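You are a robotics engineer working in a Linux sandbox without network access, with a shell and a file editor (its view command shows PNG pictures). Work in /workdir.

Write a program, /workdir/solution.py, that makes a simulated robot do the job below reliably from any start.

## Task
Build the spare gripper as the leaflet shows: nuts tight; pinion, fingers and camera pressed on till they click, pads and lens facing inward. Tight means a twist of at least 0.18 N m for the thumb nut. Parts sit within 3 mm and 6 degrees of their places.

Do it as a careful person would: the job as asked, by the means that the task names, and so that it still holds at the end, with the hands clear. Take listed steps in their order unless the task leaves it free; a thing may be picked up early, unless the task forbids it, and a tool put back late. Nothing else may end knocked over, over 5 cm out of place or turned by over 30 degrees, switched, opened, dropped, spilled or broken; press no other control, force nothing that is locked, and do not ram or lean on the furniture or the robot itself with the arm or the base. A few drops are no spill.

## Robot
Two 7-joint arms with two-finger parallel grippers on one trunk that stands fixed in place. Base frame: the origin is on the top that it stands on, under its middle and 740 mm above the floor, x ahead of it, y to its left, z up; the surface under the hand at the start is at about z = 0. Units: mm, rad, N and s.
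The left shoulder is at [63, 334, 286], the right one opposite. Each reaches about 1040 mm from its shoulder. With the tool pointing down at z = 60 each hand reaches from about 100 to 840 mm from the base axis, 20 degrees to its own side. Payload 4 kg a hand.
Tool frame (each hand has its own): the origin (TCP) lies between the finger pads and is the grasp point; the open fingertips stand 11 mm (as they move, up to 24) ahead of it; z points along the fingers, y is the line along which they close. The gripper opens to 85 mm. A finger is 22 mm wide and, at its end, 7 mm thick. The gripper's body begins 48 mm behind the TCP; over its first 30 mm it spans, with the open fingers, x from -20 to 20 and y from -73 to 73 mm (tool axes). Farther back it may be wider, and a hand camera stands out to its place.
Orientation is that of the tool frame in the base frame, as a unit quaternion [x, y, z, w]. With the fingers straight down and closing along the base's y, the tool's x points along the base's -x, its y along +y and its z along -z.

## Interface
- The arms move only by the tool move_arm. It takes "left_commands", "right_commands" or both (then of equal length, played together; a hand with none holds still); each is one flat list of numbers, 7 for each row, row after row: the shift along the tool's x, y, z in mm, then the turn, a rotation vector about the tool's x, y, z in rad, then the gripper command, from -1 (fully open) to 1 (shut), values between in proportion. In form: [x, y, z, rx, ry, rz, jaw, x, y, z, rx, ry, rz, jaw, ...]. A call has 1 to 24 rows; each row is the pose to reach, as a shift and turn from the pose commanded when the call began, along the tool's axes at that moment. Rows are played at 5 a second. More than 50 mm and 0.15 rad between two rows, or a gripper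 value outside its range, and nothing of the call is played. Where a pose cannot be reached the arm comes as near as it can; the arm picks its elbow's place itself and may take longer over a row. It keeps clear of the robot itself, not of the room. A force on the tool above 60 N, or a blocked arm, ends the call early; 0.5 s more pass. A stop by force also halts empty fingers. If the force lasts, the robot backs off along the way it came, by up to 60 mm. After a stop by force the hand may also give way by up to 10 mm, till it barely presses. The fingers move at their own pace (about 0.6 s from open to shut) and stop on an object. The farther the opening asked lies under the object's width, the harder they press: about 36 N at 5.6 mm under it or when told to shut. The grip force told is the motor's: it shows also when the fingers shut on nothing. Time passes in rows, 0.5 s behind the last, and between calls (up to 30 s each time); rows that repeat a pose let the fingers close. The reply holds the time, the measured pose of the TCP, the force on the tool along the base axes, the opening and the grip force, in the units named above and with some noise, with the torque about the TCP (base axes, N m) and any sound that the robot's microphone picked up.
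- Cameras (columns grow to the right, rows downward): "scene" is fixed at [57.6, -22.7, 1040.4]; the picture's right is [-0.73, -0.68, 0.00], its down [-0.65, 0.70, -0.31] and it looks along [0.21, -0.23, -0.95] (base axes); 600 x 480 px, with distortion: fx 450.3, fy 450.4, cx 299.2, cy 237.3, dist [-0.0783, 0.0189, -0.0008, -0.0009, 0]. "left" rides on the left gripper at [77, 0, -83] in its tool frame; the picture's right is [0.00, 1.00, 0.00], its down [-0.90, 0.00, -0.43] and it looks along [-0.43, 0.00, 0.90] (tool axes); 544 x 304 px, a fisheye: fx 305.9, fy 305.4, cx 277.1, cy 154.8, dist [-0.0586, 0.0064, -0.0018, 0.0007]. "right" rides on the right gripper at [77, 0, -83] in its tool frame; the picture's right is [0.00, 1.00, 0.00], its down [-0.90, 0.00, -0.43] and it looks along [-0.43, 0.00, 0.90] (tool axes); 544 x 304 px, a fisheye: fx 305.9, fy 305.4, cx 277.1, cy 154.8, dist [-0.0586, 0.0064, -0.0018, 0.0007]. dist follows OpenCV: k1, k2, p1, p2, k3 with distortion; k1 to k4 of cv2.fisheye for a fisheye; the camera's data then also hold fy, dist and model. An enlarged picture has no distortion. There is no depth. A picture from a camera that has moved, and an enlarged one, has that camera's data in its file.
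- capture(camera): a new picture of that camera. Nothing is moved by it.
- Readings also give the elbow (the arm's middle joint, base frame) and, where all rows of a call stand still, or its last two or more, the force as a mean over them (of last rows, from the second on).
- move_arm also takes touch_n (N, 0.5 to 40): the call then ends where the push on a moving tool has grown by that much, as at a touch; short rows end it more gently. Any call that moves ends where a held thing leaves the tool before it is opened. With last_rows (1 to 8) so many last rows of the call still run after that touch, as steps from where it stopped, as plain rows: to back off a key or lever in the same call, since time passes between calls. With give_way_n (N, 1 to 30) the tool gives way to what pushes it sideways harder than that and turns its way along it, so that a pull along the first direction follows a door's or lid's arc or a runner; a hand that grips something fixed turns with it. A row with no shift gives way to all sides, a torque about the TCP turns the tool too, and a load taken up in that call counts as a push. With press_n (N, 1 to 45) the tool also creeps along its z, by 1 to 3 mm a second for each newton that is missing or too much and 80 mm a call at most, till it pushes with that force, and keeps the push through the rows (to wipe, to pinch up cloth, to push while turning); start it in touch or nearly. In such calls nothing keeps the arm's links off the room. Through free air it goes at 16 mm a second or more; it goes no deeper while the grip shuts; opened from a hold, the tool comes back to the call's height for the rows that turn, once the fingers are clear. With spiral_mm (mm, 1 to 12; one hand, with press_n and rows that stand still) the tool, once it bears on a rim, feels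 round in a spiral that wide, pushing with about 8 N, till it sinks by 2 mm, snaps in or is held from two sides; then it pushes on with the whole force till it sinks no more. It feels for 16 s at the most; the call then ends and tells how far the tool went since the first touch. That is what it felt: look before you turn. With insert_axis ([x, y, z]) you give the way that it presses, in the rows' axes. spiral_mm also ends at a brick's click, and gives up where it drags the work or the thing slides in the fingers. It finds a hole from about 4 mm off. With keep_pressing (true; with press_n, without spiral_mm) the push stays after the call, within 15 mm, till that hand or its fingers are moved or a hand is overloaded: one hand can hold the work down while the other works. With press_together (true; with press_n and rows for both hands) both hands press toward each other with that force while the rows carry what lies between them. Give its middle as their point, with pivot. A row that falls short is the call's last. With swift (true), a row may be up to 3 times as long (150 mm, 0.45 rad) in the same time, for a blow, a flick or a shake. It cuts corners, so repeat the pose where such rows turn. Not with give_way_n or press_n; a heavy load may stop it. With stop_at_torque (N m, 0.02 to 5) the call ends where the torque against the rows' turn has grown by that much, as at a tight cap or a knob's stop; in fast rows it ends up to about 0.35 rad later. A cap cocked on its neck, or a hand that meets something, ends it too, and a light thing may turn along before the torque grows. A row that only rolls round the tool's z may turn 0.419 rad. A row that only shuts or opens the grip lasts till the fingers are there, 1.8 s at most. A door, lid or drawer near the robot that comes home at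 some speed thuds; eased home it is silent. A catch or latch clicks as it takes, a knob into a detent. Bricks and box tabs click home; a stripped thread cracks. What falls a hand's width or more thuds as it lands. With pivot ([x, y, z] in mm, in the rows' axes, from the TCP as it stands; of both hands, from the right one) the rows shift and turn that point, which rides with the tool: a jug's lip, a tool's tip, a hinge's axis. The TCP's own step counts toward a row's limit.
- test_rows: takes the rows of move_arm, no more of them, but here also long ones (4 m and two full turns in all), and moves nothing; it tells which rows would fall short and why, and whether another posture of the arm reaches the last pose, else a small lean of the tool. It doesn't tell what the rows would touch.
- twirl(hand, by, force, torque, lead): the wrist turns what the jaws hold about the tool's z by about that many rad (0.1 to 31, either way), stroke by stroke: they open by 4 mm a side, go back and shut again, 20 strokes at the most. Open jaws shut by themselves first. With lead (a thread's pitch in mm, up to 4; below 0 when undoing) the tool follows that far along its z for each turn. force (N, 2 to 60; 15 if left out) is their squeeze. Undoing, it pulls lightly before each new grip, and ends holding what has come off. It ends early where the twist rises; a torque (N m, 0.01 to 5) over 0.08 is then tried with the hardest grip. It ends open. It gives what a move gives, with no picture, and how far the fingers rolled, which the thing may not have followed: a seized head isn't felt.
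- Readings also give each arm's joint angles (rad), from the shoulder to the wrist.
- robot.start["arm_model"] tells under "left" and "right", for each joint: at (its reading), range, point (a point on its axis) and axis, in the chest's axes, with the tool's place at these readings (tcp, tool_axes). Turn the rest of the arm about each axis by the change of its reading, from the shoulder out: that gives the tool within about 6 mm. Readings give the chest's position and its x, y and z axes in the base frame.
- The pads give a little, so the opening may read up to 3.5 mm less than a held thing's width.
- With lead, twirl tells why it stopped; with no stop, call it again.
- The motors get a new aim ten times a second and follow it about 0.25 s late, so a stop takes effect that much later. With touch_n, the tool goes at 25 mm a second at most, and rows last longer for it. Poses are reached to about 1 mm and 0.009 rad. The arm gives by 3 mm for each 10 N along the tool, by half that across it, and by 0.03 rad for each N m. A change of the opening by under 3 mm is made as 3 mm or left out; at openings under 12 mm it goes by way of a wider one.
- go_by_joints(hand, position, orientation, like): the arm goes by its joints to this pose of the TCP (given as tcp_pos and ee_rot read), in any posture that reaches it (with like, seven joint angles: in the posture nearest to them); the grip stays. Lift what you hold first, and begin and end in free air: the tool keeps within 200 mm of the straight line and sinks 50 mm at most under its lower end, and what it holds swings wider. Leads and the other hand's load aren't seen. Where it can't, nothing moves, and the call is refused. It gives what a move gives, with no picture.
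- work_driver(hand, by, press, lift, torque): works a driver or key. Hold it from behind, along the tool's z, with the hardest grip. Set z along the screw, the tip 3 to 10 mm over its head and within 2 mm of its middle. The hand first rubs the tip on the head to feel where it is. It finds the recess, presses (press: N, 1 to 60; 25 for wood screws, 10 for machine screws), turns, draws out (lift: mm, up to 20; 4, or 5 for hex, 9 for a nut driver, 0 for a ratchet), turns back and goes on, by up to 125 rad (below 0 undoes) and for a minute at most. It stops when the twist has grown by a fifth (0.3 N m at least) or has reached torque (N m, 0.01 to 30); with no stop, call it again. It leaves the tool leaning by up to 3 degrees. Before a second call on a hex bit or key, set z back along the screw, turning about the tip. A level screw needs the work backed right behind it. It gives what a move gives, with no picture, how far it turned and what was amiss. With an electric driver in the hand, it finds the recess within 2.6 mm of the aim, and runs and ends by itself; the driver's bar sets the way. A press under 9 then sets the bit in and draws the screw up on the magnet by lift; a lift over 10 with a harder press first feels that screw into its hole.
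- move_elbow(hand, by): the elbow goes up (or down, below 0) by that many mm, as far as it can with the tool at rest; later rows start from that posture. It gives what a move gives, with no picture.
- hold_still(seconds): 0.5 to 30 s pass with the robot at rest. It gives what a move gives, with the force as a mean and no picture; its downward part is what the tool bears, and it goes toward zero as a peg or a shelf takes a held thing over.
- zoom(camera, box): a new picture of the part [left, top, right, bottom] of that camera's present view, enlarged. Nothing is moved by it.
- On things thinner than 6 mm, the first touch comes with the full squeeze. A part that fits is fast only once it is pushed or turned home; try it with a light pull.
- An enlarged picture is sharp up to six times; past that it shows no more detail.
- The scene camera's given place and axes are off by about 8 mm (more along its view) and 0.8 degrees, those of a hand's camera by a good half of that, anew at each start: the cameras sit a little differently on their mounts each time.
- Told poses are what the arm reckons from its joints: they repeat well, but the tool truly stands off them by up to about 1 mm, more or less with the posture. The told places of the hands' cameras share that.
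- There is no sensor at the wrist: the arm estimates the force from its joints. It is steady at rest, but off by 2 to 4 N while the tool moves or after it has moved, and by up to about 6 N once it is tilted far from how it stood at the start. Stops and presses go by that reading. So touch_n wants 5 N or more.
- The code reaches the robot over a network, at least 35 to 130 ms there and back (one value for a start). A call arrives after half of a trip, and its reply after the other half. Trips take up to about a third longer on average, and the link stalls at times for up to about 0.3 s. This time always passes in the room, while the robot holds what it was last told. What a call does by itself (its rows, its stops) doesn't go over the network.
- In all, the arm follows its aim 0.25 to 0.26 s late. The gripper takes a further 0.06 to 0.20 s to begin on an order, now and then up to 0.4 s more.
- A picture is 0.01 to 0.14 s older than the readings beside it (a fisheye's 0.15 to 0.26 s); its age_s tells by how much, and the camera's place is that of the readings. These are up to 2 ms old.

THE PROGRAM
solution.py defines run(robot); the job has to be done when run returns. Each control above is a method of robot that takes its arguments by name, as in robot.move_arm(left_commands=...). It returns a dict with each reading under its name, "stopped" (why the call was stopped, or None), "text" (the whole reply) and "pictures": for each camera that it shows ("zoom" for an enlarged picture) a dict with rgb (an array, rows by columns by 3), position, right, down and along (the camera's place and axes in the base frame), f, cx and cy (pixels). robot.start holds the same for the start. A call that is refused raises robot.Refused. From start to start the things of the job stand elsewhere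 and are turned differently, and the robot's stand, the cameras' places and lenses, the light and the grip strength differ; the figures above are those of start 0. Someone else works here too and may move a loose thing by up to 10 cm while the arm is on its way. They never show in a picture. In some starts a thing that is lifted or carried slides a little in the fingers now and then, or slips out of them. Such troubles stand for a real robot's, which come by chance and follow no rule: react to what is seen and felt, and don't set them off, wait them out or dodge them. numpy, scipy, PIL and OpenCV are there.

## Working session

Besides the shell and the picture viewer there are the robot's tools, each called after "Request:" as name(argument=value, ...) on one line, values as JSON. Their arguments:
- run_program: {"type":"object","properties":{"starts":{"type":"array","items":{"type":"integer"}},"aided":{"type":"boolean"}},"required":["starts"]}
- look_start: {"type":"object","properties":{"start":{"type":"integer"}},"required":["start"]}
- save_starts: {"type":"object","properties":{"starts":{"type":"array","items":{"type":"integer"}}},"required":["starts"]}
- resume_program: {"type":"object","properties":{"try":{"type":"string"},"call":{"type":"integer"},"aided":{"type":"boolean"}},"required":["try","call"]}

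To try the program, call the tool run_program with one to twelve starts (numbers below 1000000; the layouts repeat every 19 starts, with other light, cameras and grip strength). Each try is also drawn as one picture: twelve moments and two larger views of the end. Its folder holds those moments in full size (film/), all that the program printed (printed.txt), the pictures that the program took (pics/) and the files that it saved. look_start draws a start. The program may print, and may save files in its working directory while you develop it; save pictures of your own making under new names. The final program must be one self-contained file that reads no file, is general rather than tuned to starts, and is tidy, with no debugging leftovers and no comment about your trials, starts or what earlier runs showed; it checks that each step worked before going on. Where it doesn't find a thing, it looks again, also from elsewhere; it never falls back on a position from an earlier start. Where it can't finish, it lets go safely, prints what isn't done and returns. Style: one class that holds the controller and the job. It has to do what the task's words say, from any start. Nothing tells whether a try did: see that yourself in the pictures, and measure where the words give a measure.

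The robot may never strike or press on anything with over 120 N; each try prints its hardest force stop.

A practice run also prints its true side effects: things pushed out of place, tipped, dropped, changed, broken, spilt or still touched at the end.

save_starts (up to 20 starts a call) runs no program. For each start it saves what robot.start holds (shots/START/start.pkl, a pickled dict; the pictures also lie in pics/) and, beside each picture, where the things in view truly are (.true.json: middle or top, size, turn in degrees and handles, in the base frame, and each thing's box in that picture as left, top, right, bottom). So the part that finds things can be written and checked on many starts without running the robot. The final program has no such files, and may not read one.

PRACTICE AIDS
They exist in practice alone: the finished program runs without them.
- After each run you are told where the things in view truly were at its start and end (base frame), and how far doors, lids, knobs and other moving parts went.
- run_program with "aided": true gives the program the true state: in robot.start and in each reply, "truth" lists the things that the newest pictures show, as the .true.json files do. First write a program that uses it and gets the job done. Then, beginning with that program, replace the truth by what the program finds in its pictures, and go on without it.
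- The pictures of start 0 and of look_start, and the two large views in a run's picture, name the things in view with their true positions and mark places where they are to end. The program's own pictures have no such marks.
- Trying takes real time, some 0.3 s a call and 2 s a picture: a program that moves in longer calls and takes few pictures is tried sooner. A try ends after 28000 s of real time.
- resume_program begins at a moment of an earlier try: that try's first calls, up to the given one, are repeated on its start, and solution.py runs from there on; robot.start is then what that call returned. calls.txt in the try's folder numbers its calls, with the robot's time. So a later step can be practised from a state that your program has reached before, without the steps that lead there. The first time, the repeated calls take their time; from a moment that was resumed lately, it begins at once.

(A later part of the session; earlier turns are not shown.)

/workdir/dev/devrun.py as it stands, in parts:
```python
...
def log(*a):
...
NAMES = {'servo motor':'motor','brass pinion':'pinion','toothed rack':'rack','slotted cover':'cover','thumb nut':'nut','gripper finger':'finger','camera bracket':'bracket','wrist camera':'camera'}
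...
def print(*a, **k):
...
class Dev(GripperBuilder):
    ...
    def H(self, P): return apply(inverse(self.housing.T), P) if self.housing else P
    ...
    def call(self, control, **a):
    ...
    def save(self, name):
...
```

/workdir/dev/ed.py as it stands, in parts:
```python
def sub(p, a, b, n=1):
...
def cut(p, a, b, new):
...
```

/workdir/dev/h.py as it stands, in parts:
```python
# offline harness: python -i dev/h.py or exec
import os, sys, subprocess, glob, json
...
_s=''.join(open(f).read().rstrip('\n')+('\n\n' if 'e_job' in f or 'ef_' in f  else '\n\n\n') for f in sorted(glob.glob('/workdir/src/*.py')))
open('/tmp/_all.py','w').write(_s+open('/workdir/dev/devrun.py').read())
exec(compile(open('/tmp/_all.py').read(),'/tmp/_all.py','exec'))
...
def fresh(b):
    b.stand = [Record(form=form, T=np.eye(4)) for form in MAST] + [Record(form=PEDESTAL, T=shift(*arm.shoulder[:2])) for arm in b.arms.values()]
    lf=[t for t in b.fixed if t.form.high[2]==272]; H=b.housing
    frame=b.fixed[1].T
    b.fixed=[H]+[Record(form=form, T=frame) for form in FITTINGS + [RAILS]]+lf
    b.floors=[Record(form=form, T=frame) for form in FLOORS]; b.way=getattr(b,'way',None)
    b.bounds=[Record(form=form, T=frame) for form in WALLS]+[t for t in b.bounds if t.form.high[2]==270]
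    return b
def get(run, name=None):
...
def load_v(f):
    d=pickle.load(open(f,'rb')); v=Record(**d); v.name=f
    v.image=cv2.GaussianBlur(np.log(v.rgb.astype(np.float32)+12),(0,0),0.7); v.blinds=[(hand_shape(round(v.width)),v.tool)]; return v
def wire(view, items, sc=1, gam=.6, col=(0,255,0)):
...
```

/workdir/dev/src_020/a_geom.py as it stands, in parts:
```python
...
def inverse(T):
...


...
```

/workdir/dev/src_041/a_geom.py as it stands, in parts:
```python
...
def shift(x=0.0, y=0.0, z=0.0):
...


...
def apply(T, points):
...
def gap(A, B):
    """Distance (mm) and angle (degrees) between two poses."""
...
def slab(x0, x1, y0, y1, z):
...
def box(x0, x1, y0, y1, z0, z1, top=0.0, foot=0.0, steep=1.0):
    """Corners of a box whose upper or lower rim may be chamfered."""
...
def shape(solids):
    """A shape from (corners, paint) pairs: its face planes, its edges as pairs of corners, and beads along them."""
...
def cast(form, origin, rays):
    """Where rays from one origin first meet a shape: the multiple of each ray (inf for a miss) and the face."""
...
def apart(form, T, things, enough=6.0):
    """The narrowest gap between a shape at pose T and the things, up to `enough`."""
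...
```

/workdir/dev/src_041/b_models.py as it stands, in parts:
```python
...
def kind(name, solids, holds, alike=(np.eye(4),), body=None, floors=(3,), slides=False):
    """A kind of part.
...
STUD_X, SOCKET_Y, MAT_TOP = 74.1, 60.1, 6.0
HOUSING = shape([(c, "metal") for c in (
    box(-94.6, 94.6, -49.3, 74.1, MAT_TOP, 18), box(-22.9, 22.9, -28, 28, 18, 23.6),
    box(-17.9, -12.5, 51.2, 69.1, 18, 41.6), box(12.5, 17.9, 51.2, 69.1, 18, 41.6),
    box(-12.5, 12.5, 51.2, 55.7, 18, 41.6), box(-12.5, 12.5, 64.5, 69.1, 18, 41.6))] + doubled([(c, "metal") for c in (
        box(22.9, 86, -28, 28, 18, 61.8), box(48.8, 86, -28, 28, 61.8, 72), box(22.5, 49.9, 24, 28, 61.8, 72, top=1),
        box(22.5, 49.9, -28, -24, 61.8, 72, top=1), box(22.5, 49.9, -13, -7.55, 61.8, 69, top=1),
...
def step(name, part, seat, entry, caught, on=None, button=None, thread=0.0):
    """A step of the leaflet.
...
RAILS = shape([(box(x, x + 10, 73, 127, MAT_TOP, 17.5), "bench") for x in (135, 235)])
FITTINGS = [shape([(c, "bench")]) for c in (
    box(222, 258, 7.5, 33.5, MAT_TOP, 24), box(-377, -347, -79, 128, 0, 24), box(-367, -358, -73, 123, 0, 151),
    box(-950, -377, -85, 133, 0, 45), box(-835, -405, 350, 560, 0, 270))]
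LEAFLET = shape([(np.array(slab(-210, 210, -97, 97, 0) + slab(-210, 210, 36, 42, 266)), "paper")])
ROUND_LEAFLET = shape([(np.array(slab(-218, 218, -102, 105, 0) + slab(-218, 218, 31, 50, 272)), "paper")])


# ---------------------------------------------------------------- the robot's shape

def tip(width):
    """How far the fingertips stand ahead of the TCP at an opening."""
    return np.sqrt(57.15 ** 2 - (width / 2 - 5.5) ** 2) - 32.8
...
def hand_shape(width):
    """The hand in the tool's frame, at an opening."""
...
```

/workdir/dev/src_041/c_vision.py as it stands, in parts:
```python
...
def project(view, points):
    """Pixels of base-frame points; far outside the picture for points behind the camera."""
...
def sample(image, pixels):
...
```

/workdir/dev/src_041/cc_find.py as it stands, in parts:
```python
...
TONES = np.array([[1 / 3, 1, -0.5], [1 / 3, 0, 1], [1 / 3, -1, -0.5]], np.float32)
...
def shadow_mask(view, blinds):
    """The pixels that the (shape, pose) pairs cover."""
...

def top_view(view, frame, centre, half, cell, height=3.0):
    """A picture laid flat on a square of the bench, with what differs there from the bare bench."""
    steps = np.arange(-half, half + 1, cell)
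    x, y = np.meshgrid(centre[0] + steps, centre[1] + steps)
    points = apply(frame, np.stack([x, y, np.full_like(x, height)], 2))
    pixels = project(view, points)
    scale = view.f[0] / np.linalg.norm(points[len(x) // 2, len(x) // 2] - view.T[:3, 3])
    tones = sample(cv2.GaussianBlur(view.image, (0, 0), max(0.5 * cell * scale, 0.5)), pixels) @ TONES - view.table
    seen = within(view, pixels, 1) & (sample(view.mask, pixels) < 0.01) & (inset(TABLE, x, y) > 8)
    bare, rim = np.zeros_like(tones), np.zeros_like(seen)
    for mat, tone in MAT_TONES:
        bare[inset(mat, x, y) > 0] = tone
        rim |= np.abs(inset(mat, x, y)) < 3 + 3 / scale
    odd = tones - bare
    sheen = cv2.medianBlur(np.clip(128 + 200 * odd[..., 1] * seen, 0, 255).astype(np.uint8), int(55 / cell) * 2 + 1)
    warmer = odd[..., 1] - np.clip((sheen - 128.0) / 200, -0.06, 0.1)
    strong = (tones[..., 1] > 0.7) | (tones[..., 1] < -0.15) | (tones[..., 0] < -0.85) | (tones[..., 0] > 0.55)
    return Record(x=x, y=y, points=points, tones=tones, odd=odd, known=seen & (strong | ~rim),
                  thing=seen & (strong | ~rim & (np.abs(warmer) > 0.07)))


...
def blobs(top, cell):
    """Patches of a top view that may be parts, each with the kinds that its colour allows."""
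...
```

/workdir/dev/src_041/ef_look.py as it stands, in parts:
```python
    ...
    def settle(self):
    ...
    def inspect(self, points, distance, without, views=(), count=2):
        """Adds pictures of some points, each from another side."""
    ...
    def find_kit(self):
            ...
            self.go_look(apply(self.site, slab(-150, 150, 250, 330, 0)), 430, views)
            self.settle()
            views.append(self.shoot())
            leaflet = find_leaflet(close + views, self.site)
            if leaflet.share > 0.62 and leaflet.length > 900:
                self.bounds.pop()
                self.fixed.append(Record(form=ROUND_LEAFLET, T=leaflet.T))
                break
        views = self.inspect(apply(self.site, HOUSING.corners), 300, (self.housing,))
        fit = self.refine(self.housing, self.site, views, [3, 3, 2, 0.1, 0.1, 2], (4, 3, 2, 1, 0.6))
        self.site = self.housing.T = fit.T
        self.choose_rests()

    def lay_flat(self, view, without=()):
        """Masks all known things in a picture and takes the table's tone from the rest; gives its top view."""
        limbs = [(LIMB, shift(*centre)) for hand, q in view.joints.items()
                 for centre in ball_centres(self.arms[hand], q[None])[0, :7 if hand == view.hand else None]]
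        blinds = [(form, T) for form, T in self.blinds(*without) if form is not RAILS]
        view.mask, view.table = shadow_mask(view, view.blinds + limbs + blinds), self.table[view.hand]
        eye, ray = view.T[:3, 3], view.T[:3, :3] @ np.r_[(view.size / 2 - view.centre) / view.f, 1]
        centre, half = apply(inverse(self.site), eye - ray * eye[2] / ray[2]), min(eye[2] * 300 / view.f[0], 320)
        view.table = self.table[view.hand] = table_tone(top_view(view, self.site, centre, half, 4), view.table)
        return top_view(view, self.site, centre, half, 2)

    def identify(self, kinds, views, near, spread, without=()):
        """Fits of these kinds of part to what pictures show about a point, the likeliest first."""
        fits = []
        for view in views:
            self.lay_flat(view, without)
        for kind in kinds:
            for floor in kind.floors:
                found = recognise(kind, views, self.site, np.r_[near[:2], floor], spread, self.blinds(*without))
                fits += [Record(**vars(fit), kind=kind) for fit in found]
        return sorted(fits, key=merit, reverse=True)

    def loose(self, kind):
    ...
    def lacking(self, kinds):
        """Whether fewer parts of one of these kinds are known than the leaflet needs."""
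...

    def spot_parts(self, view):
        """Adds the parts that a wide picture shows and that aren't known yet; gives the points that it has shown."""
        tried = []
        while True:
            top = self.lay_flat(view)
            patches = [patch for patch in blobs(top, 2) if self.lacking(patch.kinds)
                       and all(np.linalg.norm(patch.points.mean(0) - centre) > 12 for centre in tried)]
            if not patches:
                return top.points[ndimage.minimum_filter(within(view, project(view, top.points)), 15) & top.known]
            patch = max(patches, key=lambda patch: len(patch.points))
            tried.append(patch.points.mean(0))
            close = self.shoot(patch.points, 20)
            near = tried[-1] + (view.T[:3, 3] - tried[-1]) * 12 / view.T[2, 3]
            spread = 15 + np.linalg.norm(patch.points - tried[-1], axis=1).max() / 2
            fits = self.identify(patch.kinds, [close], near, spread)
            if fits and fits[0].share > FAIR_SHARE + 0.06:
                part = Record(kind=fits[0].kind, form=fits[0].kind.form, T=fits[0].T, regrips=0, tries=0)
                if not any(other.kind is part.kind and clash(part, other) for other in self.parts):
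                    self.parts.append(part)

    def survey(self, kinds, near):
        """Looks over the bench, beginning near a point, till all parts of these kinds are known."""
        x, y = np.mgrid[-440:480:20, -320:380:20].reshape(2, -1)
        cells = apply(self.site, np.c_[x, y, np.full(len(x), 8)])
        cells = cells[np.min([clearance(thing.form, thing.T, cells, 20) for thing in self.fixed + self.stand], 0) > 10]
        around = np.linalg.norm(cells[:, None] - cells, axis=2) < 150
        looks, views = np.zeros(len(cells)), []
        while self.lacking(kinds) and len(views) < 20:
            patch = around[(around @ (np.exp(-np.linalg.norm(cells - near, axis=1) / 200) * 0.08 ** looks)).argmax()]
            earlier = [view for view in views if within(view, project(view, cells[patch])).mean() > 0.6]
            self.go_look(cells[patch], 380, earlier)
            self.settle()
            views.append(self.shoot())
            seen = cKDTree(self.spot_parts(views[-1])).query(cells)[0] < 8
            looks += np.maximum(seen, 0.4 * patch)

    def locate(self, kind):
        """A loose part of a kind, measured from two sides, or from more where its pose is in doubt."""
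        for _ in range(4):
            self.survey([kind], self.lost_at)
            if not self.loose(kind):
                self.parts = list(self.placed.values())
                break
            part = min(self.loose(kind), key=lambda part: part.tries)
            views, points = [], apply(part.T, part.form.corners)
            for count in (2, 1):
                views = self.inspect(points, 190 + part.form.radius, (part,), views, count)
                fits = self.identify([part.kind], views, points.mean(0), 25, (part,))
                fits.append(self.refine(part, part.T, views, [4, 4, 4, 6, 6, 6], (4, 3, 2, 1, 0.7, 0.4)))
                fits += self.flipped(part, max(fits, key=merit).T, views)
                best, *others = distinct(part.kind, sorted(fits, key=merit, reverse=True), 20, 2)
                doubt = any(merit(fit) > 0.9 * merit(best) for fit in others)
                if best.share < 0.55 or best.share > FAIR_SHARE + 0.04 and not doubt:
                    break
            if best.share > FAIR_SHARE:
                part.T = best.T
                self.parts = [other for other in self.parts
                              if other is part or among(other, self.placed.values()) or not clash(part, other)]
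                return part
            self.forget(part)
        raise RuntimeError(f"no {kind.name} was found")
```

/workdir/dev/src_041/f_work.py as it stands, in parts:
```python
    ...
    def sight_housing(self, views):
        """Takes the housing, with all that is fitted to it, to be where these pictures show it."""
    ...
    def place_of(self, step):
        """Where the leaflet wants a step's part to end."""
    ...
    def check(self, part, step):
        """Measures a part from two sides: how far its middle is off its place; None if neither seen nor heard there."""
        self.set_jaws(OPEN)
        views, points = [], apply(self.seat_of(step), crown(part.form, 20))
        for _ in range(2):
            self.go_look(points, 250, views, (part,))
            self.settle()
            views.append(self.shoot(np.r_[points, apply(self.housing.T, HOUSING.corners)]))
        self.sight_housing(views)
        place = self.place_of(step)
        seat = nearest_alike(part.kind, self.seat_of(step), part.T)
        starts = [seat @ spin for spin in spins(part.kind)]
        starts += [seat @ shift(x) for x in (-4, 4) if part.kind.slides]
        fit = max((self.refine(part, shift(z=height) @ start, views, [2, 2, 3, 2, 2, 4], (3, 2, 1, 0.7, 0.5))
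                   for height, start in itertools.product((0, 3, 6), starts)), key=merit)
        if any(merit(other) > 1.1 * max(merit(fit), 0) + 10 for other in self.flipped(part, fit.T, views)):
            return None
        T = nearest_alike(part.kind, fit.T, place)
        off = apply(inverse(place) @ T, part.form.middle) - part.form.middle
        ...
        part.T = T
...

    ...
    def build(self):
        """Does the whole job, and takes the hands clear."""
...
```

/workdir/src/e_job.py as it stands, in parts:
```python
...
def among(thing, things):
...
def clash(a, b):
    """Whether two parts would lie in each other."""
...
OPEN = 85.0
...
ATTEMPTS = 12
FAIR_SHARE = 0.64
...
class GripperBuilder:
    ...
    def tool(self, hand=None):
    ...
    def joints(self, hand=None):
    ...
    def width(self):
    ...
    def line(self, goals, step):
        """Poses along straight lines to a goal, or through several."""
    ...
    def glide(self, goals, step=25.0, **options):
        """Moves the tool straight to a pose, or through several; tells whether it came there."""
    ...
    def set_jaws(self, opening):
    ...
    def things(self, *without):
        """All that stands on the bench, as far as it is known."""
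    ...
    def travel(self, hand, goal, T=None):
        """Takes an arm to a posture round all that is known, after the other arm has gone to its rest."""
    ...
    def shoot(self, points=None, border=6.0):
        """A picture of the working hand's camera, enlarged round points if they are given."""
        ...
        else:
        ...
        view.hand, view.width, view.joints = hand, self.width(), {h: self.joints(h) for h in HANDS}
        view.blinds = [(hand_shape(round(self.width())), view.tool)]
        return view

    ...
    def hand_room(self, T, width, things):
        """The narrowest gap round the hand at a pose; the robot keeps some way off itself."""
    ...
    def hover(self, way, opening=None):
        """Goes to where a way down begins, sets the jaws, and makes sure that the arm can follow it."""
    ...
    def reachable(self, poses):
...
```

```bash
cd /workdir; sed -n '/===== first nut/,/TROUBLE/p' runs/041_start131/log.txt | grep -v "hold_\|test_\|^survey" | cut -c1-200 | tail -14;  sed -n '/===== second rack/,/TROUBLE/p' runs/041_start141/log.txt | grep -v "hold_\|test_\|^survey" | cut -c1-200 | tail -16
```

```text
LOCATED nut [-162.8    81.83   13.82] tilt 0 TRUE [-0.3  0.5  0.3] tilt 0
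plan 1.52 right leans 0.15 0.03 w 25.20 gc 0.00 hov 130 to [74.1 -0.  83. ] cpu 1.84
  #273 509.50 go_by l  [-272.96   52.99  249.93] lean 36 F [-0.8, -0.1, 0.9] M [0.04, -0.42, -0.03] w 84.80 g 0.20 [ 1.06  0.02 -0.04  2.26 -0.52  1.29  0.07] 
  #274 511.60 go_by l  [-354.89   83.96  261.31] lean 34 F [-1.8, 0.7, 2.5] M [-0.13, -0.61, -0.06] w 84.80 g 0.00 [ 1.21  0.08 -0.51  2.14 -0.28  1.44 -0.05] 
  #275 514.40 go_by l  [-651.01  162.51  419.93] lean 0 F [0.6, 1.0, 0.0] M [-0.22, -0.09, -0.11] w 84.80 g 0.00 [ 1.93 -0.26 -1.32  1.5  -0.26  1.7   0.4 ] 
  #276 516.80 go_by r  [240.32  96.38 381.54] lean 14 F [0.2, -0.8, 0.8] M [0.16, 0.04, 0.1] w 85.20 g 0.10 [ 1.09 -0.06  0.5   1.7   0.24  1.35 -0.84] 
  #277 518.90 go_by r  [-163.08   81.85  162.08] lean 0 F [1.4, 0.7, 2.2] M [-0.15, 0.19, -0.03] w 85.20 g 0.10 [ 1.5   0.41 -0.01  1.85  0.01  0.88 -1.03] 
  #278 520.10 move_ r  [-163.15   81.64  162.28] lean 0 F [1.6, 0.8, 2.2] M [-0.17, 0.2, 0.03] w 37.50 g 0.00  
  #280 521.70 move_ r  [-162.13   81.53   86.98] lean 0 F [-0.1, -0.6, 2.2] M [-0.01, 0.09, 0.17] w 37.50 g 0.10  
fit 74 nut share 0.94 len 143 change [ 0.44  0.71  0.11  0.08 -0.02  0.04]
  #282 522.50 move_ r  [-163.48   81.6    87.18] lean 0 F [0.2, -0.9, 1.6] M [0.03, 0.1, 0.09] w 37.50 g 0.10  
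  #283 525.70 move_ r {'touch_n': 10} [-163.1    80.99   31.98] lean 0 F [0.5, 1.1, 3.0] M [-0.12, 0.11, 0.09] w 37.50 g 0.10  
  #284 526.90 move_ r  [-162.96   80.99   31.88] lean 0 F [0.4, 1.1, 3.0] M [-0.12, 0.12, 0.07] w 0.00 g 27.30  
TROUBLE first nut: the jaws did not close on the nut as planned
plan 0.78 right leans 0.17 0.12 w 12 gc 0.00 hov 75 to [34.  0. 62.] cpu 0.11
  #231 412.00 go_by r  [  9.82 103.86 118.13] lean 0 F [-1.4, -0.3, -0.1] M [0.09, -0.25, 0.03] w 84.60 g 0.20 [ 0.75  0.43  0.03  2.02 -0.02  0.7  -2.3 ] 
  #232 413.40 move_ r  [  9.82 103.86 117.83] lean 0 F [-1.4, -0.2, -0.1] M [0.07, -0.25, 0.04] w 24.20 g 0.00  
  #234 414.50 move_ r  [ 10.46 103.37  97.54] lean 0 F [-0.6, -0.1, 0.3] M [0.09, -0.1, 0.04] w 24.20 g 0.10  
fit 69 rack share 0.81 len 271 change [-0.09 -0.01  0.11  0.01  0.19  0.09]
  #236 415.50 move_ r  [ 10.36 103.47  97.84] lean 0 F [-0.5, -0.2, 0.4] M [0.1, -0.1, 0.05] w 24.20 g 0.10  
  #237 418.70 move_ r {'touch_n': 10} [ 10.47 103.9   42.84] lean 0 F [-0.6, -0.5, 0.9] M [-0.04, -0.07, 0.05] w 24.20 g 0.00  
  #238 419.90 move_ r  [ 10.37 104.    42.94] lean 0 F [-0.3, -0.4, 1.0] M [0.01, -0.04, 0.04] w 12.10 g 28.70  
  #239 421.50 move_ r {'touch_n': 18} [ 10.13 103.79  63.34] lean 0 F [0.5, -1.0, -0.5] M [0.18, 0.13, 0.05] w 12.10 g 29.00  
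  #240 423.10 move_ r  [ 10.32 104.06 118.14] lean 0 F [-0.3, 0.0, -0.4] M [0.05, -0.07, -0.04] w 12.10 g 29.10  
load 70 True share 0.80 [-0.52  0.11  8.82 -1.3  30.29  0.01] TRUE [-0.5  1.7  1.3] tilt 27
  #242 425.50 go_by r  [ 79.27 100.72 191.17] lean 4 F [-0.5, 0.2, 0.3] M [-0.08, -0.15, 0.02] w 12.10 g 29.00 [ 0.63  0.23  0.14  2.02 -0.12  0.94 -2.27] 
  #243 427.00 go_by r  [ 33.8   -0.26 173.33] lean 0 F [-1.2, -0.7, -0.9] M [0.11, -0.17, 0.04] w 12.10 g 28.60 [ 0.89  0.15 -0.01  2.2  -0.    0.8  -2.47] 
fit 71 housing share 0.85 len 1272 change [ 1.05  0.82  0.07  0.01 -0.02 -0.07]
load 72 True share 0.70 [ 0.02 -0.02 -0.02 -0.07  0.12  0.02] TRUE [-0.   0.8  2.2] tilt 27
TROUBLE second rack: the rack has slid too far in the jaws
```

```bash
cd /workdir; sed -n 1,75p src/c_vision.py; grep -n "^def " src/c_vision.py src/a_geom.py src/d_arm.py; sed -n 1,20p src/a_geom.py
```

```text
# ---------------------------------------------------------------- pictures and edge fitting

def make_view(picture, mount=np.eye(4)):
    """A picture with its camera; mount corrects the camera's told place."""
    axes = Rotation.from_matrix(np.c_[picture["right"], picture["down"], picture["along"]]).as_matrix()
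    told = pose(picture["position"], axes)
    image = cv2.GaussianBlur(np.log(picture["rgb"].astype(np.float32) + 12), (0, 0), 0.7)
    return Record(rgb=picture["rgb"], image=image, told=told, T=told @ mount, model=picture.get("model"),
                  f=np.array([picture["f"], picture.get("fy", picture["f"])]),
                  centre=np.array([picture["cx"], picture["cy"]]), dist=picture.get("dist"),
                  size=np.array(picture["rgb"].shape[1::-1]), blinds=[])


def project(view, points):
    """Pixels of base-frame points; far outside the picture for points behind the camera."""
    local = apply(inverse(view.T), points)
    xy = local[..., :2] / np.maximum(local[..., 2:], 1e-3)
    r = np.maximum(np.linalg.norm(xy, axis=-1, keepdims=True), 1e-9)
    if view.model == "fisheye":
        a, k = np.arctan(r), view.dist
        xy = xy / r * a * (1 + k[0] * a ** 2 + k[1] * a ** 4 + k[2] * a ** 6 + k[3] * a ** 8)
    elif view.model == "radial":
        xy = xy * (1 + view.dist[0] * np.minimum(r, 1.2) ** 2 + view.dist[1] * np.minimum(r, 1.2) ** 4)
    return np.clip(np.where(local[..., 2:] > 1, xy * view.f + view.centre, -1e4), -1e4, 1e4)


def within(view, pixels, margin=0.0):
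    return ((pixels >= margin) & (pixels <= view.size - 1 - margin)).all(-1)


def sample(image, pixels):
    pixels = pixels.astype(np.float32)
    return cv2.remap(image, pixels[..., 0], pixels[..., 1], cv2.INTER_LINEAR, borderMode=cv2.BORDER_REPLICATE)


def hidden(view, points, blinds):
    """Which points lie behind one of the (shape, pose) pairs."""
    behind = np.zeros(len(points), bool)
    for form, T in blinds:
        back = inverse(T)
        eye = apply(back, view.T[:3, 3])
        rays = apply(back, points) - eye
        to_middle = form.middle - eye
        near = np.flatnonzero(np.linalg.norm(np.cross(unit(rays), to_middle), axis=1) < form.radius)
        if len(near):
            behind[near] |= cast(form, eye, rays[near])[0] < 1 - 0.5 / np.linalg.norm(rays[near], axis=1)
    return behind


def outline(form, T, view, blinds=(), spacing=7.0):
    """Points on those edges of a shape that the view should show, about `spacing` pixels apart."""
    eye = apply(inverse(T), view.T[:3, 3])
    a, b = form.corners[form.edges[:, 0]], form.corners[form.edges[:, 1]]
    scale = view.f[0] / np.linalg.norm(form.middle - eye)
    length = np.linalg.norm(np.cross(b - a, unit((a + b) / 2 - eye)), axis=1) * scale
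    counts = np.where(length > 3.5, np.maximum(np.round(length / spacing), 1), 0).astype(int)
    edge = np.repeat(np.arange(len(a)), counts)
    part = (np.arange(len(edge)) - np.repeat(np.cumsum(counts) - counts, counts) + 0.5) / counts[edge]
    points = a[edge] + part[:, None] * (b - a)[edge]
    keep = within(view, project(view, apply(T, points)), 4)
    points, along = points[keep], unit((b - a)[edge[keep]])
    rays = points - eye
    aside = unit(np.cross(rays, along)) * max(0.12, 0.5 / scale)
    (t0, f0), (t1, f1) = cast(form, eye, rays - aside), cast(form, eye, rays + aside)
    far = np.linalg.norm(rays, axis=1)
    d0, d1 = (np.minimum(t0, 9) - 1) * far, (np.minimum(t1, 9) - 1) * far
    slack = 0.5 + 4 * np.linalg.norm(aside, axis=1)
    bend = (form.planes[f0, :3] * form.planes[f1, :3]).sum(1)
    rim = np.isinf(t0) != np.isinf(t1)
    step = (np.abs(d0 - d1) > 2 * slack) & (np.abs(form.planes[f0] - form.planes[f1]).max(1) > 0.05)
    painted = form.paints[f0] != form.paints[f1]
    keep = (np.abs(np.minimum(d0, d1)) < slack) & (rim | step | painted | (bend < 0.8))
    keep[keep] = ~hidden(view, apply(T, points[keep]), list(view.blinds) + list(blinds))
    return Record(points=points[keep], along=along[keep])

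src/c_vision.py:3:def make_view(picture, mount=np.eye(4)):
src/c_vision.py:14:def project(view, points):
src/c_vision.py:27:def within(view, pixels, margin=0.0):
src/c_vision.py:31:def sample(image, pixels):
src/c_vision.py:36:def hidden(view, points, blinds):
src/c_vision.py:50:def outline(form, T, view, blinds=(), spacing=7.0):
src/c_vision.py:77:def find_edges(view, marks, T, reach):
src/c_vision.py:94:def match(found, moved, spread):
src/c_vision.py:102:def fit_edges(form, views, place, start, stiffness, schedule, blinds=()):
src/c_vision.py:150:def fit_pose(form, T, views, slack, schedule, blinds=()):
src/c_vision.py:168:def edge_maps(view, reach):
src/c_vision.py:180:def edge_scores(view, maps, marks, T, shifts):
src/c_vision.py:189:def fit_mount(sights):
src/c_vision.py:203:def fit_grip(kind, view, grip, slack):
src/c_vision.py:224:def find_grip(kind, view, grip):
src/a_geom.py:19:def unit(v):
src/a_geom.py:23:def pose(position=(0, 0, 0), rotation=np.eye(3)):
src/a_geom.py:29:def shift(x=0.0, y=0.0, z=0.0):
src/a_geom.py:33:def turn(axis, degrees):
src/a_geom.py:37:def twist(step):
src/a_geom.py:42:def twist_of(T):
src/a_geom.py:46:def apply(T, points):
src/a_geom.py:50:def angle(a, b):
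src/a_geom.py:55:def gap(A, B):
src/a_geom.py:61:def heading(T):
src/a_geom.py:65:def aligning(a, b):
src/a_geom.py:75:def slab(x0, x1, y0, y1, z):
src/a_geom.py:79:def box(x0, x1, y0, y1, z0, z1, top=0.0, foot=0.0, steep=1.0):
src/a_geom.py:88:def lathe(levels, x=0.0, y=0.0, sides=16):
src/a_geom.py:94:def disc(r, z0, z1, x=0.0, y=0.0, sides=16):
src/a_geom.py:98:def shape(solids):
src/a_geom.py:123:def crown(form, depth):
src/a_geom.py:128:def cast(form, origin, rays):
src/a_geom.py:142:def clearance(form, T, points, enough):
src/a_geom.py:154:def apart(form, T, things, enough=6.0):
src/d_arm.py:14:def make_arm(model, chest):
src/d_arm.py:34:def link_poses(arm, q):
src/d_arm.py:45:def tool_poses(arm, q):
src/d_arm.py:49:def ball_centres(arm, q):
src/d_arm.py:54:def three_angles(R, sign):
src/d_arm.py:60:def postures(arm, T):
src/d_arm.py:82:def leeway(arm, q):
src/d_arm.py:87:def elbow_turn(arm, q):
src/d_arm.py:94:def unlike(arm, q, other):
src/d_arm.py:99:def strain(arm, q):
src/d_arm.py:107:def chain(start, rings):
"""Builds the spare gripper: finds the parts with the hand cameras and fits them in the leaflet's order."""
import itertools
import re
from functools import lru_cache
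from types import SimpleNamespace as Record

import cv2
import numpy as np
from numpy.linalg import inv as inverse
from scipy import ndimage
from scipy.spatial import ConvexHull, cKDTree
from scipy.spatial.transform import Rotation

X, Y, Z = np.eye(3)


# ---------------------------------------------------------------- poses (4 x 4 matrices, mm)

def unit(v):
    return v / np.maximum(np.linalg.norm(v, axis=-1, keepdims=True), 1e-12)
```

```bash
cd /workdir; export OMP_NUM_THREADS=1 OPENBLAS_NUM_THREADS=1; python - <<'E'
exec(open('dev/ed.py').read())
sub('src/c_vision.py','blinds=[])','blinds=[], changed=None)')
sub('src/cc_find.py','''def top_view(view''','''def differences(view, earlier, distance):
    """Where an enlarged picture differs from an earlier one from the same place, at about this distance."""
    pixels = np.dstack(np.meshgrid(*map(np.arange, view.size)))
    points = apply(view.T, distance * np.dstack([(pixels - view.centre) / view.f, np.ones(view.size[::-1])]))
    change = cv2.GaussianBlur(view.image - sample(earlier.image, project(earlier, points)), (0, 0), 1.5) @ TONES
    return (np.abs(change - np.median(change, (0, 1))) > (0.13, 0.1, 0.1)).any(2).astype(np.float32)


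def top_view(view''')
sub('src/cc_find.py','''    return Record(x=x, y=y, points=points, tones=tones, odd=odd, known=seen & (strong | ~rim),
                  thing=seen & (strong | ~rim & (np.abs(warmer) > 0.07)))''','''    thing = strong | ~rim & (np.abs(warmer) > 0.07) if view.changed is None else sample(view.changed, pixels) > 0.5
    return Record(x=x, y=y, points=points, tones=tones, odd=odd, known=seen & (thing | ~rim), thing=seen & thing)''')
sub('src/cc_find.py','with what differs there from the bare bench."""','with what differs there from the bare bench or has changed."""')
sub('src/ef_look.py','''view.table)
        return top_view''','''view.table)
        if view.changed is not None:
            view.mask = shadow_mask(view, view.blinds + limbs)
        return top_view''')
sub('src/ef_look.py','''near, spread, without=()):
        """Fits of these kinds of part to what pictures show about a point, the likeliest first."""''','''near, spread, without=(), floors=()):
        """Fits of these kinds of part to what pictures show about a point, the likeliest first."""''')
sub('src/ef_look.py','for floor in kind.floors:','for floor in floors or kind.floors:')
cut('src/ef_look.py','''            fits = self.identify(patch.kinds, [close], near, spread)''','''    def survey''','''            self.enlist(self.identify(patch.kinds, [close], near, spread))

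    def search_housing(self, kind):
        """Looks for a missing part on the housing: where pictures of that differ from those after the last step."""
        built, views = [self.housing, *self.placed.values()], []
        for earlier in built[-1].views:
            self.travel(earlier.hand, earlier.joints[earlier.hand], earlier.tool)
            self.set_jaws(OPEN)
            self.settle()
            views.append(self.shoot(*earlier.framing))
            views[-1].changed = differences(views[-1], earlier, gap(earlier.T, built[-1].T)[0])
        for view in views:
            for patch in sorted(blobs(self.lay_flat(view), 2), key=lambda patch: -len(patch.points))[:4]:
                if self.lacking([kind]) and among(kind, patch.kinds):
                    near = first_hit(built + self.floors, view.T[:3, 3], patch.points.mean(0))
                    self.enlist(self.identify([kind], views, near, 30, floors=[near[2]]))

''')
sub('src/ef_look.py','''    def spot_parts''','''    def enlist(self, fits):
        """Adds the likeliest of some fits to the known parts, if it is borne out and not among them yet."""
        if fits and fits[0].share > FAIR_SHARE + 0.06:
            part = Record(kind=fits[0].kind, form=fits[0].kind.form, T=fits[0].T, regrips=0, tries=0)
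            if not any(other.kind is part.kind and clash(part, other) for other in self.parts):
                self.parts.append(part)

    def spot_parts''')
sub('src/ef_look.py','''            self.survey([kind], self.lost_at)
''','''            if self.lacking([kind]):
                self.search_housing(kind)
                self.survey([kind], self.lost_at)
''')
sub('src/ef_look.py','''key=lambda part: part.tries)''','''key=lambda part: (apart(part.form, part.T, [self.housing], 20) > 15, part.tries))''')
sub('src/ef_look.py','''        x, y = np.mgrid[-440:480:20, -320:380:20].reshape(2, -1)
        cells = apply(self.site, np.c_[x, y, np.full(len(x), 8)])
''','''        x, y = np.mgrid[-900:551:25, -320:531:25].reshape(2, -1)
        cells = apply(self.site, np.c_[x, y, np.full(len(x), 8)])
        cells = cells[np.min([np.linalg.norm(cells - arm.shoulder, axis=1) for arm in self.arms.values()], 0) < 850]
''')
sub('src/ef_look.py','len(views) < 20','len(views) < 26')
sub('src/ef_look.py','''        views = self.inspect(apply(self.site, HOUSING.corners), 300, (self.housing,))
''','''        views = self.housing.views = self.inspect(apply(self.site, HOUSING.corners), 300, (self.housing,))
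''')
sub('src/f_work.py','''        self.sight_housing(views)
        place = self.place_of(step)''','''        self.sight_housing(views)
        part.views, place = views, self.place_of(step)''')
sub('src/e_job.py','''        view.blinds = [(hand_shape(round(self.width())), view.tool)]''','''        view.blinds, view.framing = [(hand_shape(round(self.width())), view.tool)], (points, border)''')
sub('src/a_geom.py','''def clearance(''','''def first_hit(things, eye, toward):
    """Where the ray from an eye through a point first meets one of the things; that point if it meets none."""
    reach = min(cast(thing.form, apply(inverse(thing.T), eye), [toward - eye] @ thing.T[:3, :3])[0][0]
                for thing in things)
    return eye + (toward - eye) * min(reach, 1)


def clearance(''')
cut('src/b_models.py','FITTINGS = ','\n\n\n# ---------------------------------------------------------------- the robot','''LEAFLET = shape([(np.array(slab(-210, 210, -97, 97, 0) + slab(-210, 210, 36, 42, 266)), "paper")])
ROUND_LEAFLET = shape([(np.array(slab(-218, 218, -102, 105, 0) + slab(-218, 218, 31, 50, 272)), "paper")])
FITTINGS = [shape([(c, "bench")]) for c in (
    box(222, 258, 7.5, 33.5, MAT_TOP, 24), box(-377, -347, -79, 128, 0, 24), box(-367, -358, -73, 123, 0, 151),
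    box(-950, -377, -85, 133, 0, 45), box(-950, -830, -85, 133, 0, 120), ROUND_LEAFLET.corners + (-620, 454, 0))]''')
sub('dev/devrun.py','''    def identify(self, kinds, views, near, spread, without=()):
        t = time.process_time(); F = super().identify(kinds, views, near, spread, without)''','''    def identify(self, kinds, views, near, spread, without=(), floors=()):
        t = time.process_time(); F = super().identify(kinds, views, near, spread, without, floors)''')
sub('dev/devrun.py','''    def locate(self, kind):''','''    def search_housing(self, kind):
        log('SEARCH', kind.name); self.save('search%d' % self.n); super().search_housing(kind); log('SEARCHED', 'lacking' if self.lacking([kind]) else 'found')
    def lay_flat(self, view, without=()):
        if view.changed is not None and not hasattr(view, 'no'):
            self.pic += 1; view.no = self.pic; log('changed', self.pic); pickle.dump({k: v for k, v in vars(view).items() if k != 'image'}, open('f%03d_changed.v' % self.pic, 'wb'))
        return super().lay_flat(view, without)
    def locate(self, kind):''')
sub('dev/h.py',"v.name=f\n","v.name=f; v.changed=d.get('changed')\n")
sub('dev/h.py',"lf=[t for t in b.fixed if t.form.high[2]==272]","lf=[t for t in b.fixed if t.form.high[2]==272 and t.form.low[0]>-300]")
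E
awk 'length>120' src/*.py; grep -n "self.housing, self.site = \|\.views\|self.fixed\b" src/*.py; python - <<'E'
import json,glob
for f in glob.glob('/workdir/shots/*/pics/*scene.true.json')[:60]:
    d=json.load(open(f)); L=d if isinstance(d,list) else d.get('things',d)
    for t in L:
        if isinstance(t,dict) and t['name'].startswith('stand') : print(t['name'],t.get('size'),t.get('centre') or t.get('middle'))
E
```

```text
            part = min(self.loose(kind), key=lambda part: (apart(part.form, part.T, [self.housing], 20) > 15, part.tries))
src/e_job.py:83:        self.fixed = []
src/e_job.py:160:        return [thing for thing in self.bounds + self.fixed + self.parts if not among(thing, skipped)]
src/ef_look.py:28:        self.housing, self.site = Record(form=HOUSING, T=frame), frame
src/ef_look.py:32:        self.fixed = [self.housing] + [Record(form=form, T=frame) for form in FITTINGS + [RAILS]]
src/ef_look.py:58:                self.fixed.append(Record(form=ROUND_LEAFLET, T=leaflet.T))
src/ef_look.py:60:        views = self.housing.views = self.inspect(apply(self.site, HOUSING.corners), 300, (self.housing,))
src/ef_look.py:127:        for earlier in built[-1].views:
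src/ef_look.py:144:        cells = cells[np.min([clearance(thing.form, thing.T, cells, 20) for thing in self.fixed + self.stand], 0) > 10]
src/f_work.py:330:        part.views, place = views, self.place_of(step)
stand leaflet [420.0, 193.0, 265.0] [641.0, 200.0, 133.0]
stand leaflet [420.0, 193.0, 265.0] [641.0, 150.0, 133.0]
stand leaflet [420.0, 193.0, 265.0] [641.0, 100.0, 133.0]
stand leaflet [420.0, 193.0, 265.0] [641.0, 200.0, 133.0]
```

```bash
cd /workdir; python - <<'E'
exec(open('dev/ed.py').read())
sub('src/ef_look.py','''            part = min(self.loose(kind), key=lambda part: (apart(part.form, part.T, [self.housing], 20) > 15, part.tries))
''','''            part = min(self.loose(kind), key=lambda p: (apart(p.form, p.T, [self.housing], 20) > 15, p.tries))
''')
E
cat > dev/x3.py <<'E'
class Dropper(Dev):
    dropped = ()
    def insert(self, step, way):
        if step.name in self.dropped: return super().insert(step, way)
        self.dropped += (step.name,); rng = np.random.default_rng(int(self.now['time'] * 10))
        self.hover(way)
        for _ in range(200):
            to = apply(self.housing.T, [rng.uniform(-85, 85), rng.uniform(-40, 65), 0]); here = self.tool()
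            T = shift(*(to - here[:3, 3])[:2], rng.uniform(-30, 20)) @ here
            if all(self.hand_room(P, 60, self.things()) > 5 and apart(self.load.part.form, P @ inverse(self.load.grip), self.things()) > 5 for P in self.line(T, 10)) and self.reachable(self.line(T, 25)): break
        else: T = here
        self.glide(T); self.set_jaws(self.width() + 14); self.settle(); self.glide(way.hover); self.set_jaws(0)
        self.call('capture', camera='scene')
        ts = [t for t in self.now['truth'] if NAMES.get(t['name']) == step.kind.name]
        builtins.print('DROPPED', step.name, *['%s/%s' % (self.H(t['centre']).round().astype(int), t['tilt']) for t in ts])
        raise RuntimeError('dropped')
def main(robot):
    global ATTEMPTS; ATTEMPTS = 4
    Dropper(robot).build()
E
python dev/build.py devrun.py x3.py
```

```text
(no output)
```

Request:
run_program(starts=[0,1,2,3], aided=true)

```text
start 0: the program ran to its end; ended at 812 s after 393 calls; force stops 0; side effects: none; picture: runs/042_start0/film.png
truly, at the start (base frame, mm): servo motor middle [138.0, -155.0, 26.0], turned -90.0 degrees; toothed rack middle [440.0, -404.0, 16.0], turned -98.0 degrees; toothed rack middle [387.0, -90.0, 20.0], turned 56.0 degrees; slotted cover middle [337.0, -360.0, 21.0], turned -90.0 degrees; camera bracket middle [257.0, -410.0, 47.0], turned -90.0 degrees; thumb nut middle [101.0, 81.0, 8.0], turned -44.0 degrees; gripper finger middle [191.0, -482.0, 13.0], turned -150.0 degrees; thumb nut middle [69.0, -137.0, 8.0], turned -160.0 degrees; gripper finger middle [265.0, -324.0, 16.0], turned 143.0 degrees; brass pinion middle [378.0, 61.0, 9.0], turned 134.0 degrees; wrist camera middle [424.0, -261.0, 15.0], turned -161.0 degrees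; gripper leaflet middle [586.0, -92.0, 133.0], turned -97.0 degrees; small peg board middle [262.0, 191.0, 79.0], turned 180.0 degrees; gripper housing middle [249.0, -170.0, 47.0], turned -90.0 degrees
truly, at the end (base frame, mm): servo motor middle [229.0, -172.0, 63.0], turned -90.0 degrees; toothed rack middle [440.0, -404.0, 16.0], turned -98.0 degrees; toothed rack middle [387.0, -90.0, 20.0], turned 56.0 degrees; slotted cover middle [337.0, -360.0, 21.0], turned -90.0 degrees; camera bracket middle [257.0, -410.0, 47.0], turned -90.0 degrees; thumb nut middle [101.0, 81.0, 8.0], turned -44.0 degrees; gripper finger middle [191.0, -482.0, 13.0], turned -150.0 degrees; thumb nut middle [69.0, -137.0, 8.0], turned -160.0 degrees; gripper finger middle [265.0, -324.0, 16.0], turned 143.0 degrees; brass pinion middle [378.0, 61.0, 9.0], turned 134.0 degrees; wrist camera middle [424.0, -261.0, 15.0], turned -161.0 degrees; stand foot middle [246.0, 450.0, 21.0], turned -90.0 degrees; small peg board middle [262.0, 191.0, 79.0], turned 180.0 degrees; hexagon plug middle [301.0, 298.0, 18.0], turned -90.0 degrees; hexagon plug middle [301.0, 238.0, 18.0], turned -90.0 degrees; hexagon plug middle [211.0, 298.0, 18.0], turned -90.0 degrees
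#72 motor: the motor is not where it was
DROPPED motor [ 2 -8 62]/67
#115 motor: dropped
#237 motor: no motor was found
#388 motor: no motor was found
#393 Not done: motor, pinion, first rack, second rack, cover, first nut, second nut, first finger, second finger, bracket, camera

start 1: the program ran to its end; ended at 441 s after 209 calls; force stops 0; side effects: none; picture: runs/042_start1/film.png
truly, at the start (base frame, mm): servo motor middle [459.0, 106.0, 23.0], turned 30.0 degrees; toothed rack middle [406.0, -91.0, 20.0], turned -168.0 degrees; toothed rack middle [153.0, 181.0, 22.0], turned 135.0 degrees; slotted cover middle [337.0, -260.0, 21.0], turned -90.0 degrees; camera bracket middle [257.0, -310.0, 47.0], turned -90.0 degrees; thumb nut middle [418.0, 213.0, 8.0], turned -100.0 degrees; gripper finger middle [127.0, -128.0, 10.0], turned 131.0 degrees; thumb nut middle [275.0, 229.0, 8.0], turned -124.0 degrees; gripper finger middle [470.0, -200.0, 10.0], turned -169.0 degrees; brass pinion middle [363.0, 92.0, 11.0], turned 161.0 degrees; wrist camera middle [261.0, -240.0, 21.0], turned -129.0 degrees; gripper leaflet middle [650.0, -180.0, 133.0], turned -98.0 degrees; small peg board middle [262.0, 291.0, 79.0], turned 180.0 degrees; gripper housing middle [249.0, -70.0, 47.0], turned -90.0 degrees
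truly, at the end (base frame, mm): servo motor middle [237.0, -70.0, 47.0], turned 90.0 degrees; toothed rack middle [406.0, -91.0, 20.0], turned -168.0 degrees; toothed rack middle [153.0, 181.0, 22.0], turned 135.0 degrees; slotted cover middle [337.0, -260.0, 21.0], turned -90.0 degrees; camera bracket middle [257.0, -310.0, 47.0], turned -90.0 degrees; thumb nut middle [418.0, 213.0, 8.0], turned -100.0 degrees; gripper finger middle [127.0, -128.0, 10.0], turned 131.0 degrees; thumb nut middle [275.0, 229.0, 8.0], turned -124.0 degrees; gripper finger middle [470.0, -200.0, 10.0], turned -169.0 degrees; brass pinion middle [271.0, -76.0, 27.0], turned 60.0 degrees; wrist camera middle [261.0, -240.0, 21.0], turned -129.0 degrees; small peg board middle [262.0, 291.0, 79.0], turned 180.0 degrees; stand foot middle [246.0, 550.0, 21.0], turned -90.0 degrees; hexagon plug middle [211.0, 398.0, 18.0], turned -90.0 degrees; hexagon plug middle [301.0, 398.0, 18.0], turned -90.0 degrees; hexagon plug middle [211.0, 338.0, 18.0], turned -90.0 degrees
DROPPED motor [ 57 -24  96]/0
#85 motor: dropped
DROPPED pinion [ 5 34 27]/160
#155 pinion: dropped
#171 shove pinion False
#171 pinion: no way to grip the pinion
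#187 shove pinion False
#187 pinion: no way to grip the pinion
#203 shove pinion False
#203 pinion: no way to grip the pinion
#209 Not done: pinion, first rack, second rack, cover, first nut, second nut, first finger, second finger, bracket, camera

start 2: the program ran to its end; ended at 1404 s after 663 calls; force stops 0; side effects: none; picture: runs/042_start2/film.png
truly, at the start (base frame, mm): servo motor middle [100.0, -232.0, 23.0], turned 147.0 degrees; toothed rack middle [316.0, 107.0, 16.0], turned 91.0 degrees; toothed rack middle [218.0, 174.0, 16.0], turned -96.0 degrees; slotted cover middle [422.0, -158.0, 21.0], turned -45.0 degrees; camera bracket middle [401.0, -250.0, 47.0], turned -45.0 degrees; thumb nut middle [150.0, -182.0, 8.0], turned 61.0 degrees; gripper finger middle [322.0, -285.0, 16.0], turned -3.0 degrees; thumb nut middle [10.0, 146.0, 8.0], turned -11.0 degrees; gripper finger middle [465.0, -85.0, 10.0], turned 176.0 degrees; brass pinion middle [289.0, 19.0, 11.0], turned -20.0 degrees; wrist camera middle [506.0, -276.0, 15.0], turned 175.0 degrees; gripper leaflet middle [474.0, 189.0, 133.0], turned -49.0 degrees; gripper housing middle [226.0, -85.0, 47.0], turned -45.0 degrees
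truly, at the end (base frame, mm): servo motor middle [210.0, -99.0, 77.0], turned 154.0 degrees; toothed rack middle [316.0, 107.0, 16.0], turned 91.0 degrees; toothed rack middle [218.0, 174.0, 16.0], turned -96.0 degrees; slotted cover middle [422.0, -158.0, 21.0], turned -45.0 degrees; camera bracket middle [401.0, -250.0, 47.0], turned -45.0 degrees; thumb nut middle [150.0, -182.0, 8.0], turned 61.0 degrees; gripper finger middle [322.0, -285.0, 16.0], turned -3.0 degrees; thumb nut middle [10.0, 146.0, 8.0], turned -11.0 degrees; gripper finger middle [465.0, -85.0, 10.0], turned 176.0 degrees; brass pinion middle [289.0, 19.0, 11.0], turned -20.0 degrees; wrist camera middle [506.0, -276.0, 15.0], turned 175.0 degrees; stand leaflet middle [100.0, 665.0, 133.0], turned -45.0 degrees
DROPPED motor [-1 -8 78]/46
#121 motor: dropped
#361 motor: no motor was found
#509 motor: no motor was found
#658 motor: no motor was found
#663 Not done: motor, pinion, first rack, second rack, cover, first nut, second nut, first finger, second finger, bracket, camera

start 3: the program ran to its end; ended at 490 s after 274 calls; force stops 0; side effects: none; picture: runs/042_start3/film.png
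truly, at the start (base frame, mm): servo motor middle [403.0, -278.0, 23.0], turned 96.0 degrees; toothed rack middle [-26.0, -158.0, 16.0], turned -25.0 degrees; toothed rack middle [360.0, -471.0, 19.0], turned -27.0 degrees; slotted cover middle [287.0, -610.0, 21.0], turned -90.0 degrees; camera bracket middle [207.0, -660.0, 47.0], turned -90.0 degrees; thumb nut middle [-29.0, -322.0, 8.0], turned -178.0 degrees; gripper finger middle [282.0, -732.0, 10.0], turned -133.0 degrees; thumb nut middle [262.0, -240.0, 14.0], turned 172.0 degrees; gripper finger middle [306.0, -342.0, 16.0], turned -121.0 degrees; brass pinion middle [332.0, -402.0, 8.0], turned 150.0 degrees; wrist camera middle [433.0, -608.0, 15.0], turned 49.0 degrees; small peg board middle [212.0, -59.0, 79.0], turned 180.0 degrees; stand leaflet middle [641.0, 200.0, 133.0], turned -90.0 degrees; hexagon plug middle [251.0, -12.0, 18.0], turned -90.0 degrees; hexagon plug middle [251.0, 48.0, 18.0], turned -90.0 degrees; gripper leaflet middle [564.0, -320.0, 133.0], turned -84.0 degrees
truly, at the end (base frame, mm): servo motor middle [352.0, -144.0, 22.0], turned -135.0 degrees; toothed rack middle [-26.0, -158.0, 16.0], turned -25.0 degrees; toothed rack middle [360.0, -471.0, 19.0], turned -27.0 degrees; slotted cover middle [287.0, -610.0, 21.0], turned -90.0 degrees; camera bracket middle [207.0, -660.0, 47.0], turned -90.0 degrees; thumb nut middle [-29.0, -322.0, 8.0], turned -178.0 degrees; gripper finger middle [282.0, -732.0, 10.0], turned -133.0 degrees; thumb nut middle [262.0, -240.0, 14.0], turned 172.0 degrees; gripper finger middle [323.0, -324.0, 14.0], turned 55.0 degrees; brass pinion middle [332.0, -402.0, 8.0], turned 150.0 degrees; wrist camera middle [433.0, -608.0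, 15.0], turned 49.0 degrees; stand gusset middle [262.0, 465.0, 59.0], turned -90.0 degrees; stand upright middle [210.0, 354.0, 13.0], turned -90.0 degrees; stand upright middle [215.0, 413.0, 13.0], turned -90.0 degrees; stand foot middle [196.0, 200.0, 21.0], turned -90.0 degrees; stand gusset middle [152.0, 465.0, 59.0], turned -90.0 degrees
DROPPED motor [-276  166   23]/90
#93 motor: dropped
#153 motor: no motor was found
#211 motor: no motor was found
#269 motor: no motor was found
#274 Not done: motor, pinion, first rack, second rack, cover, first nut, second nut, first finger, second finger, bracket, camera
```

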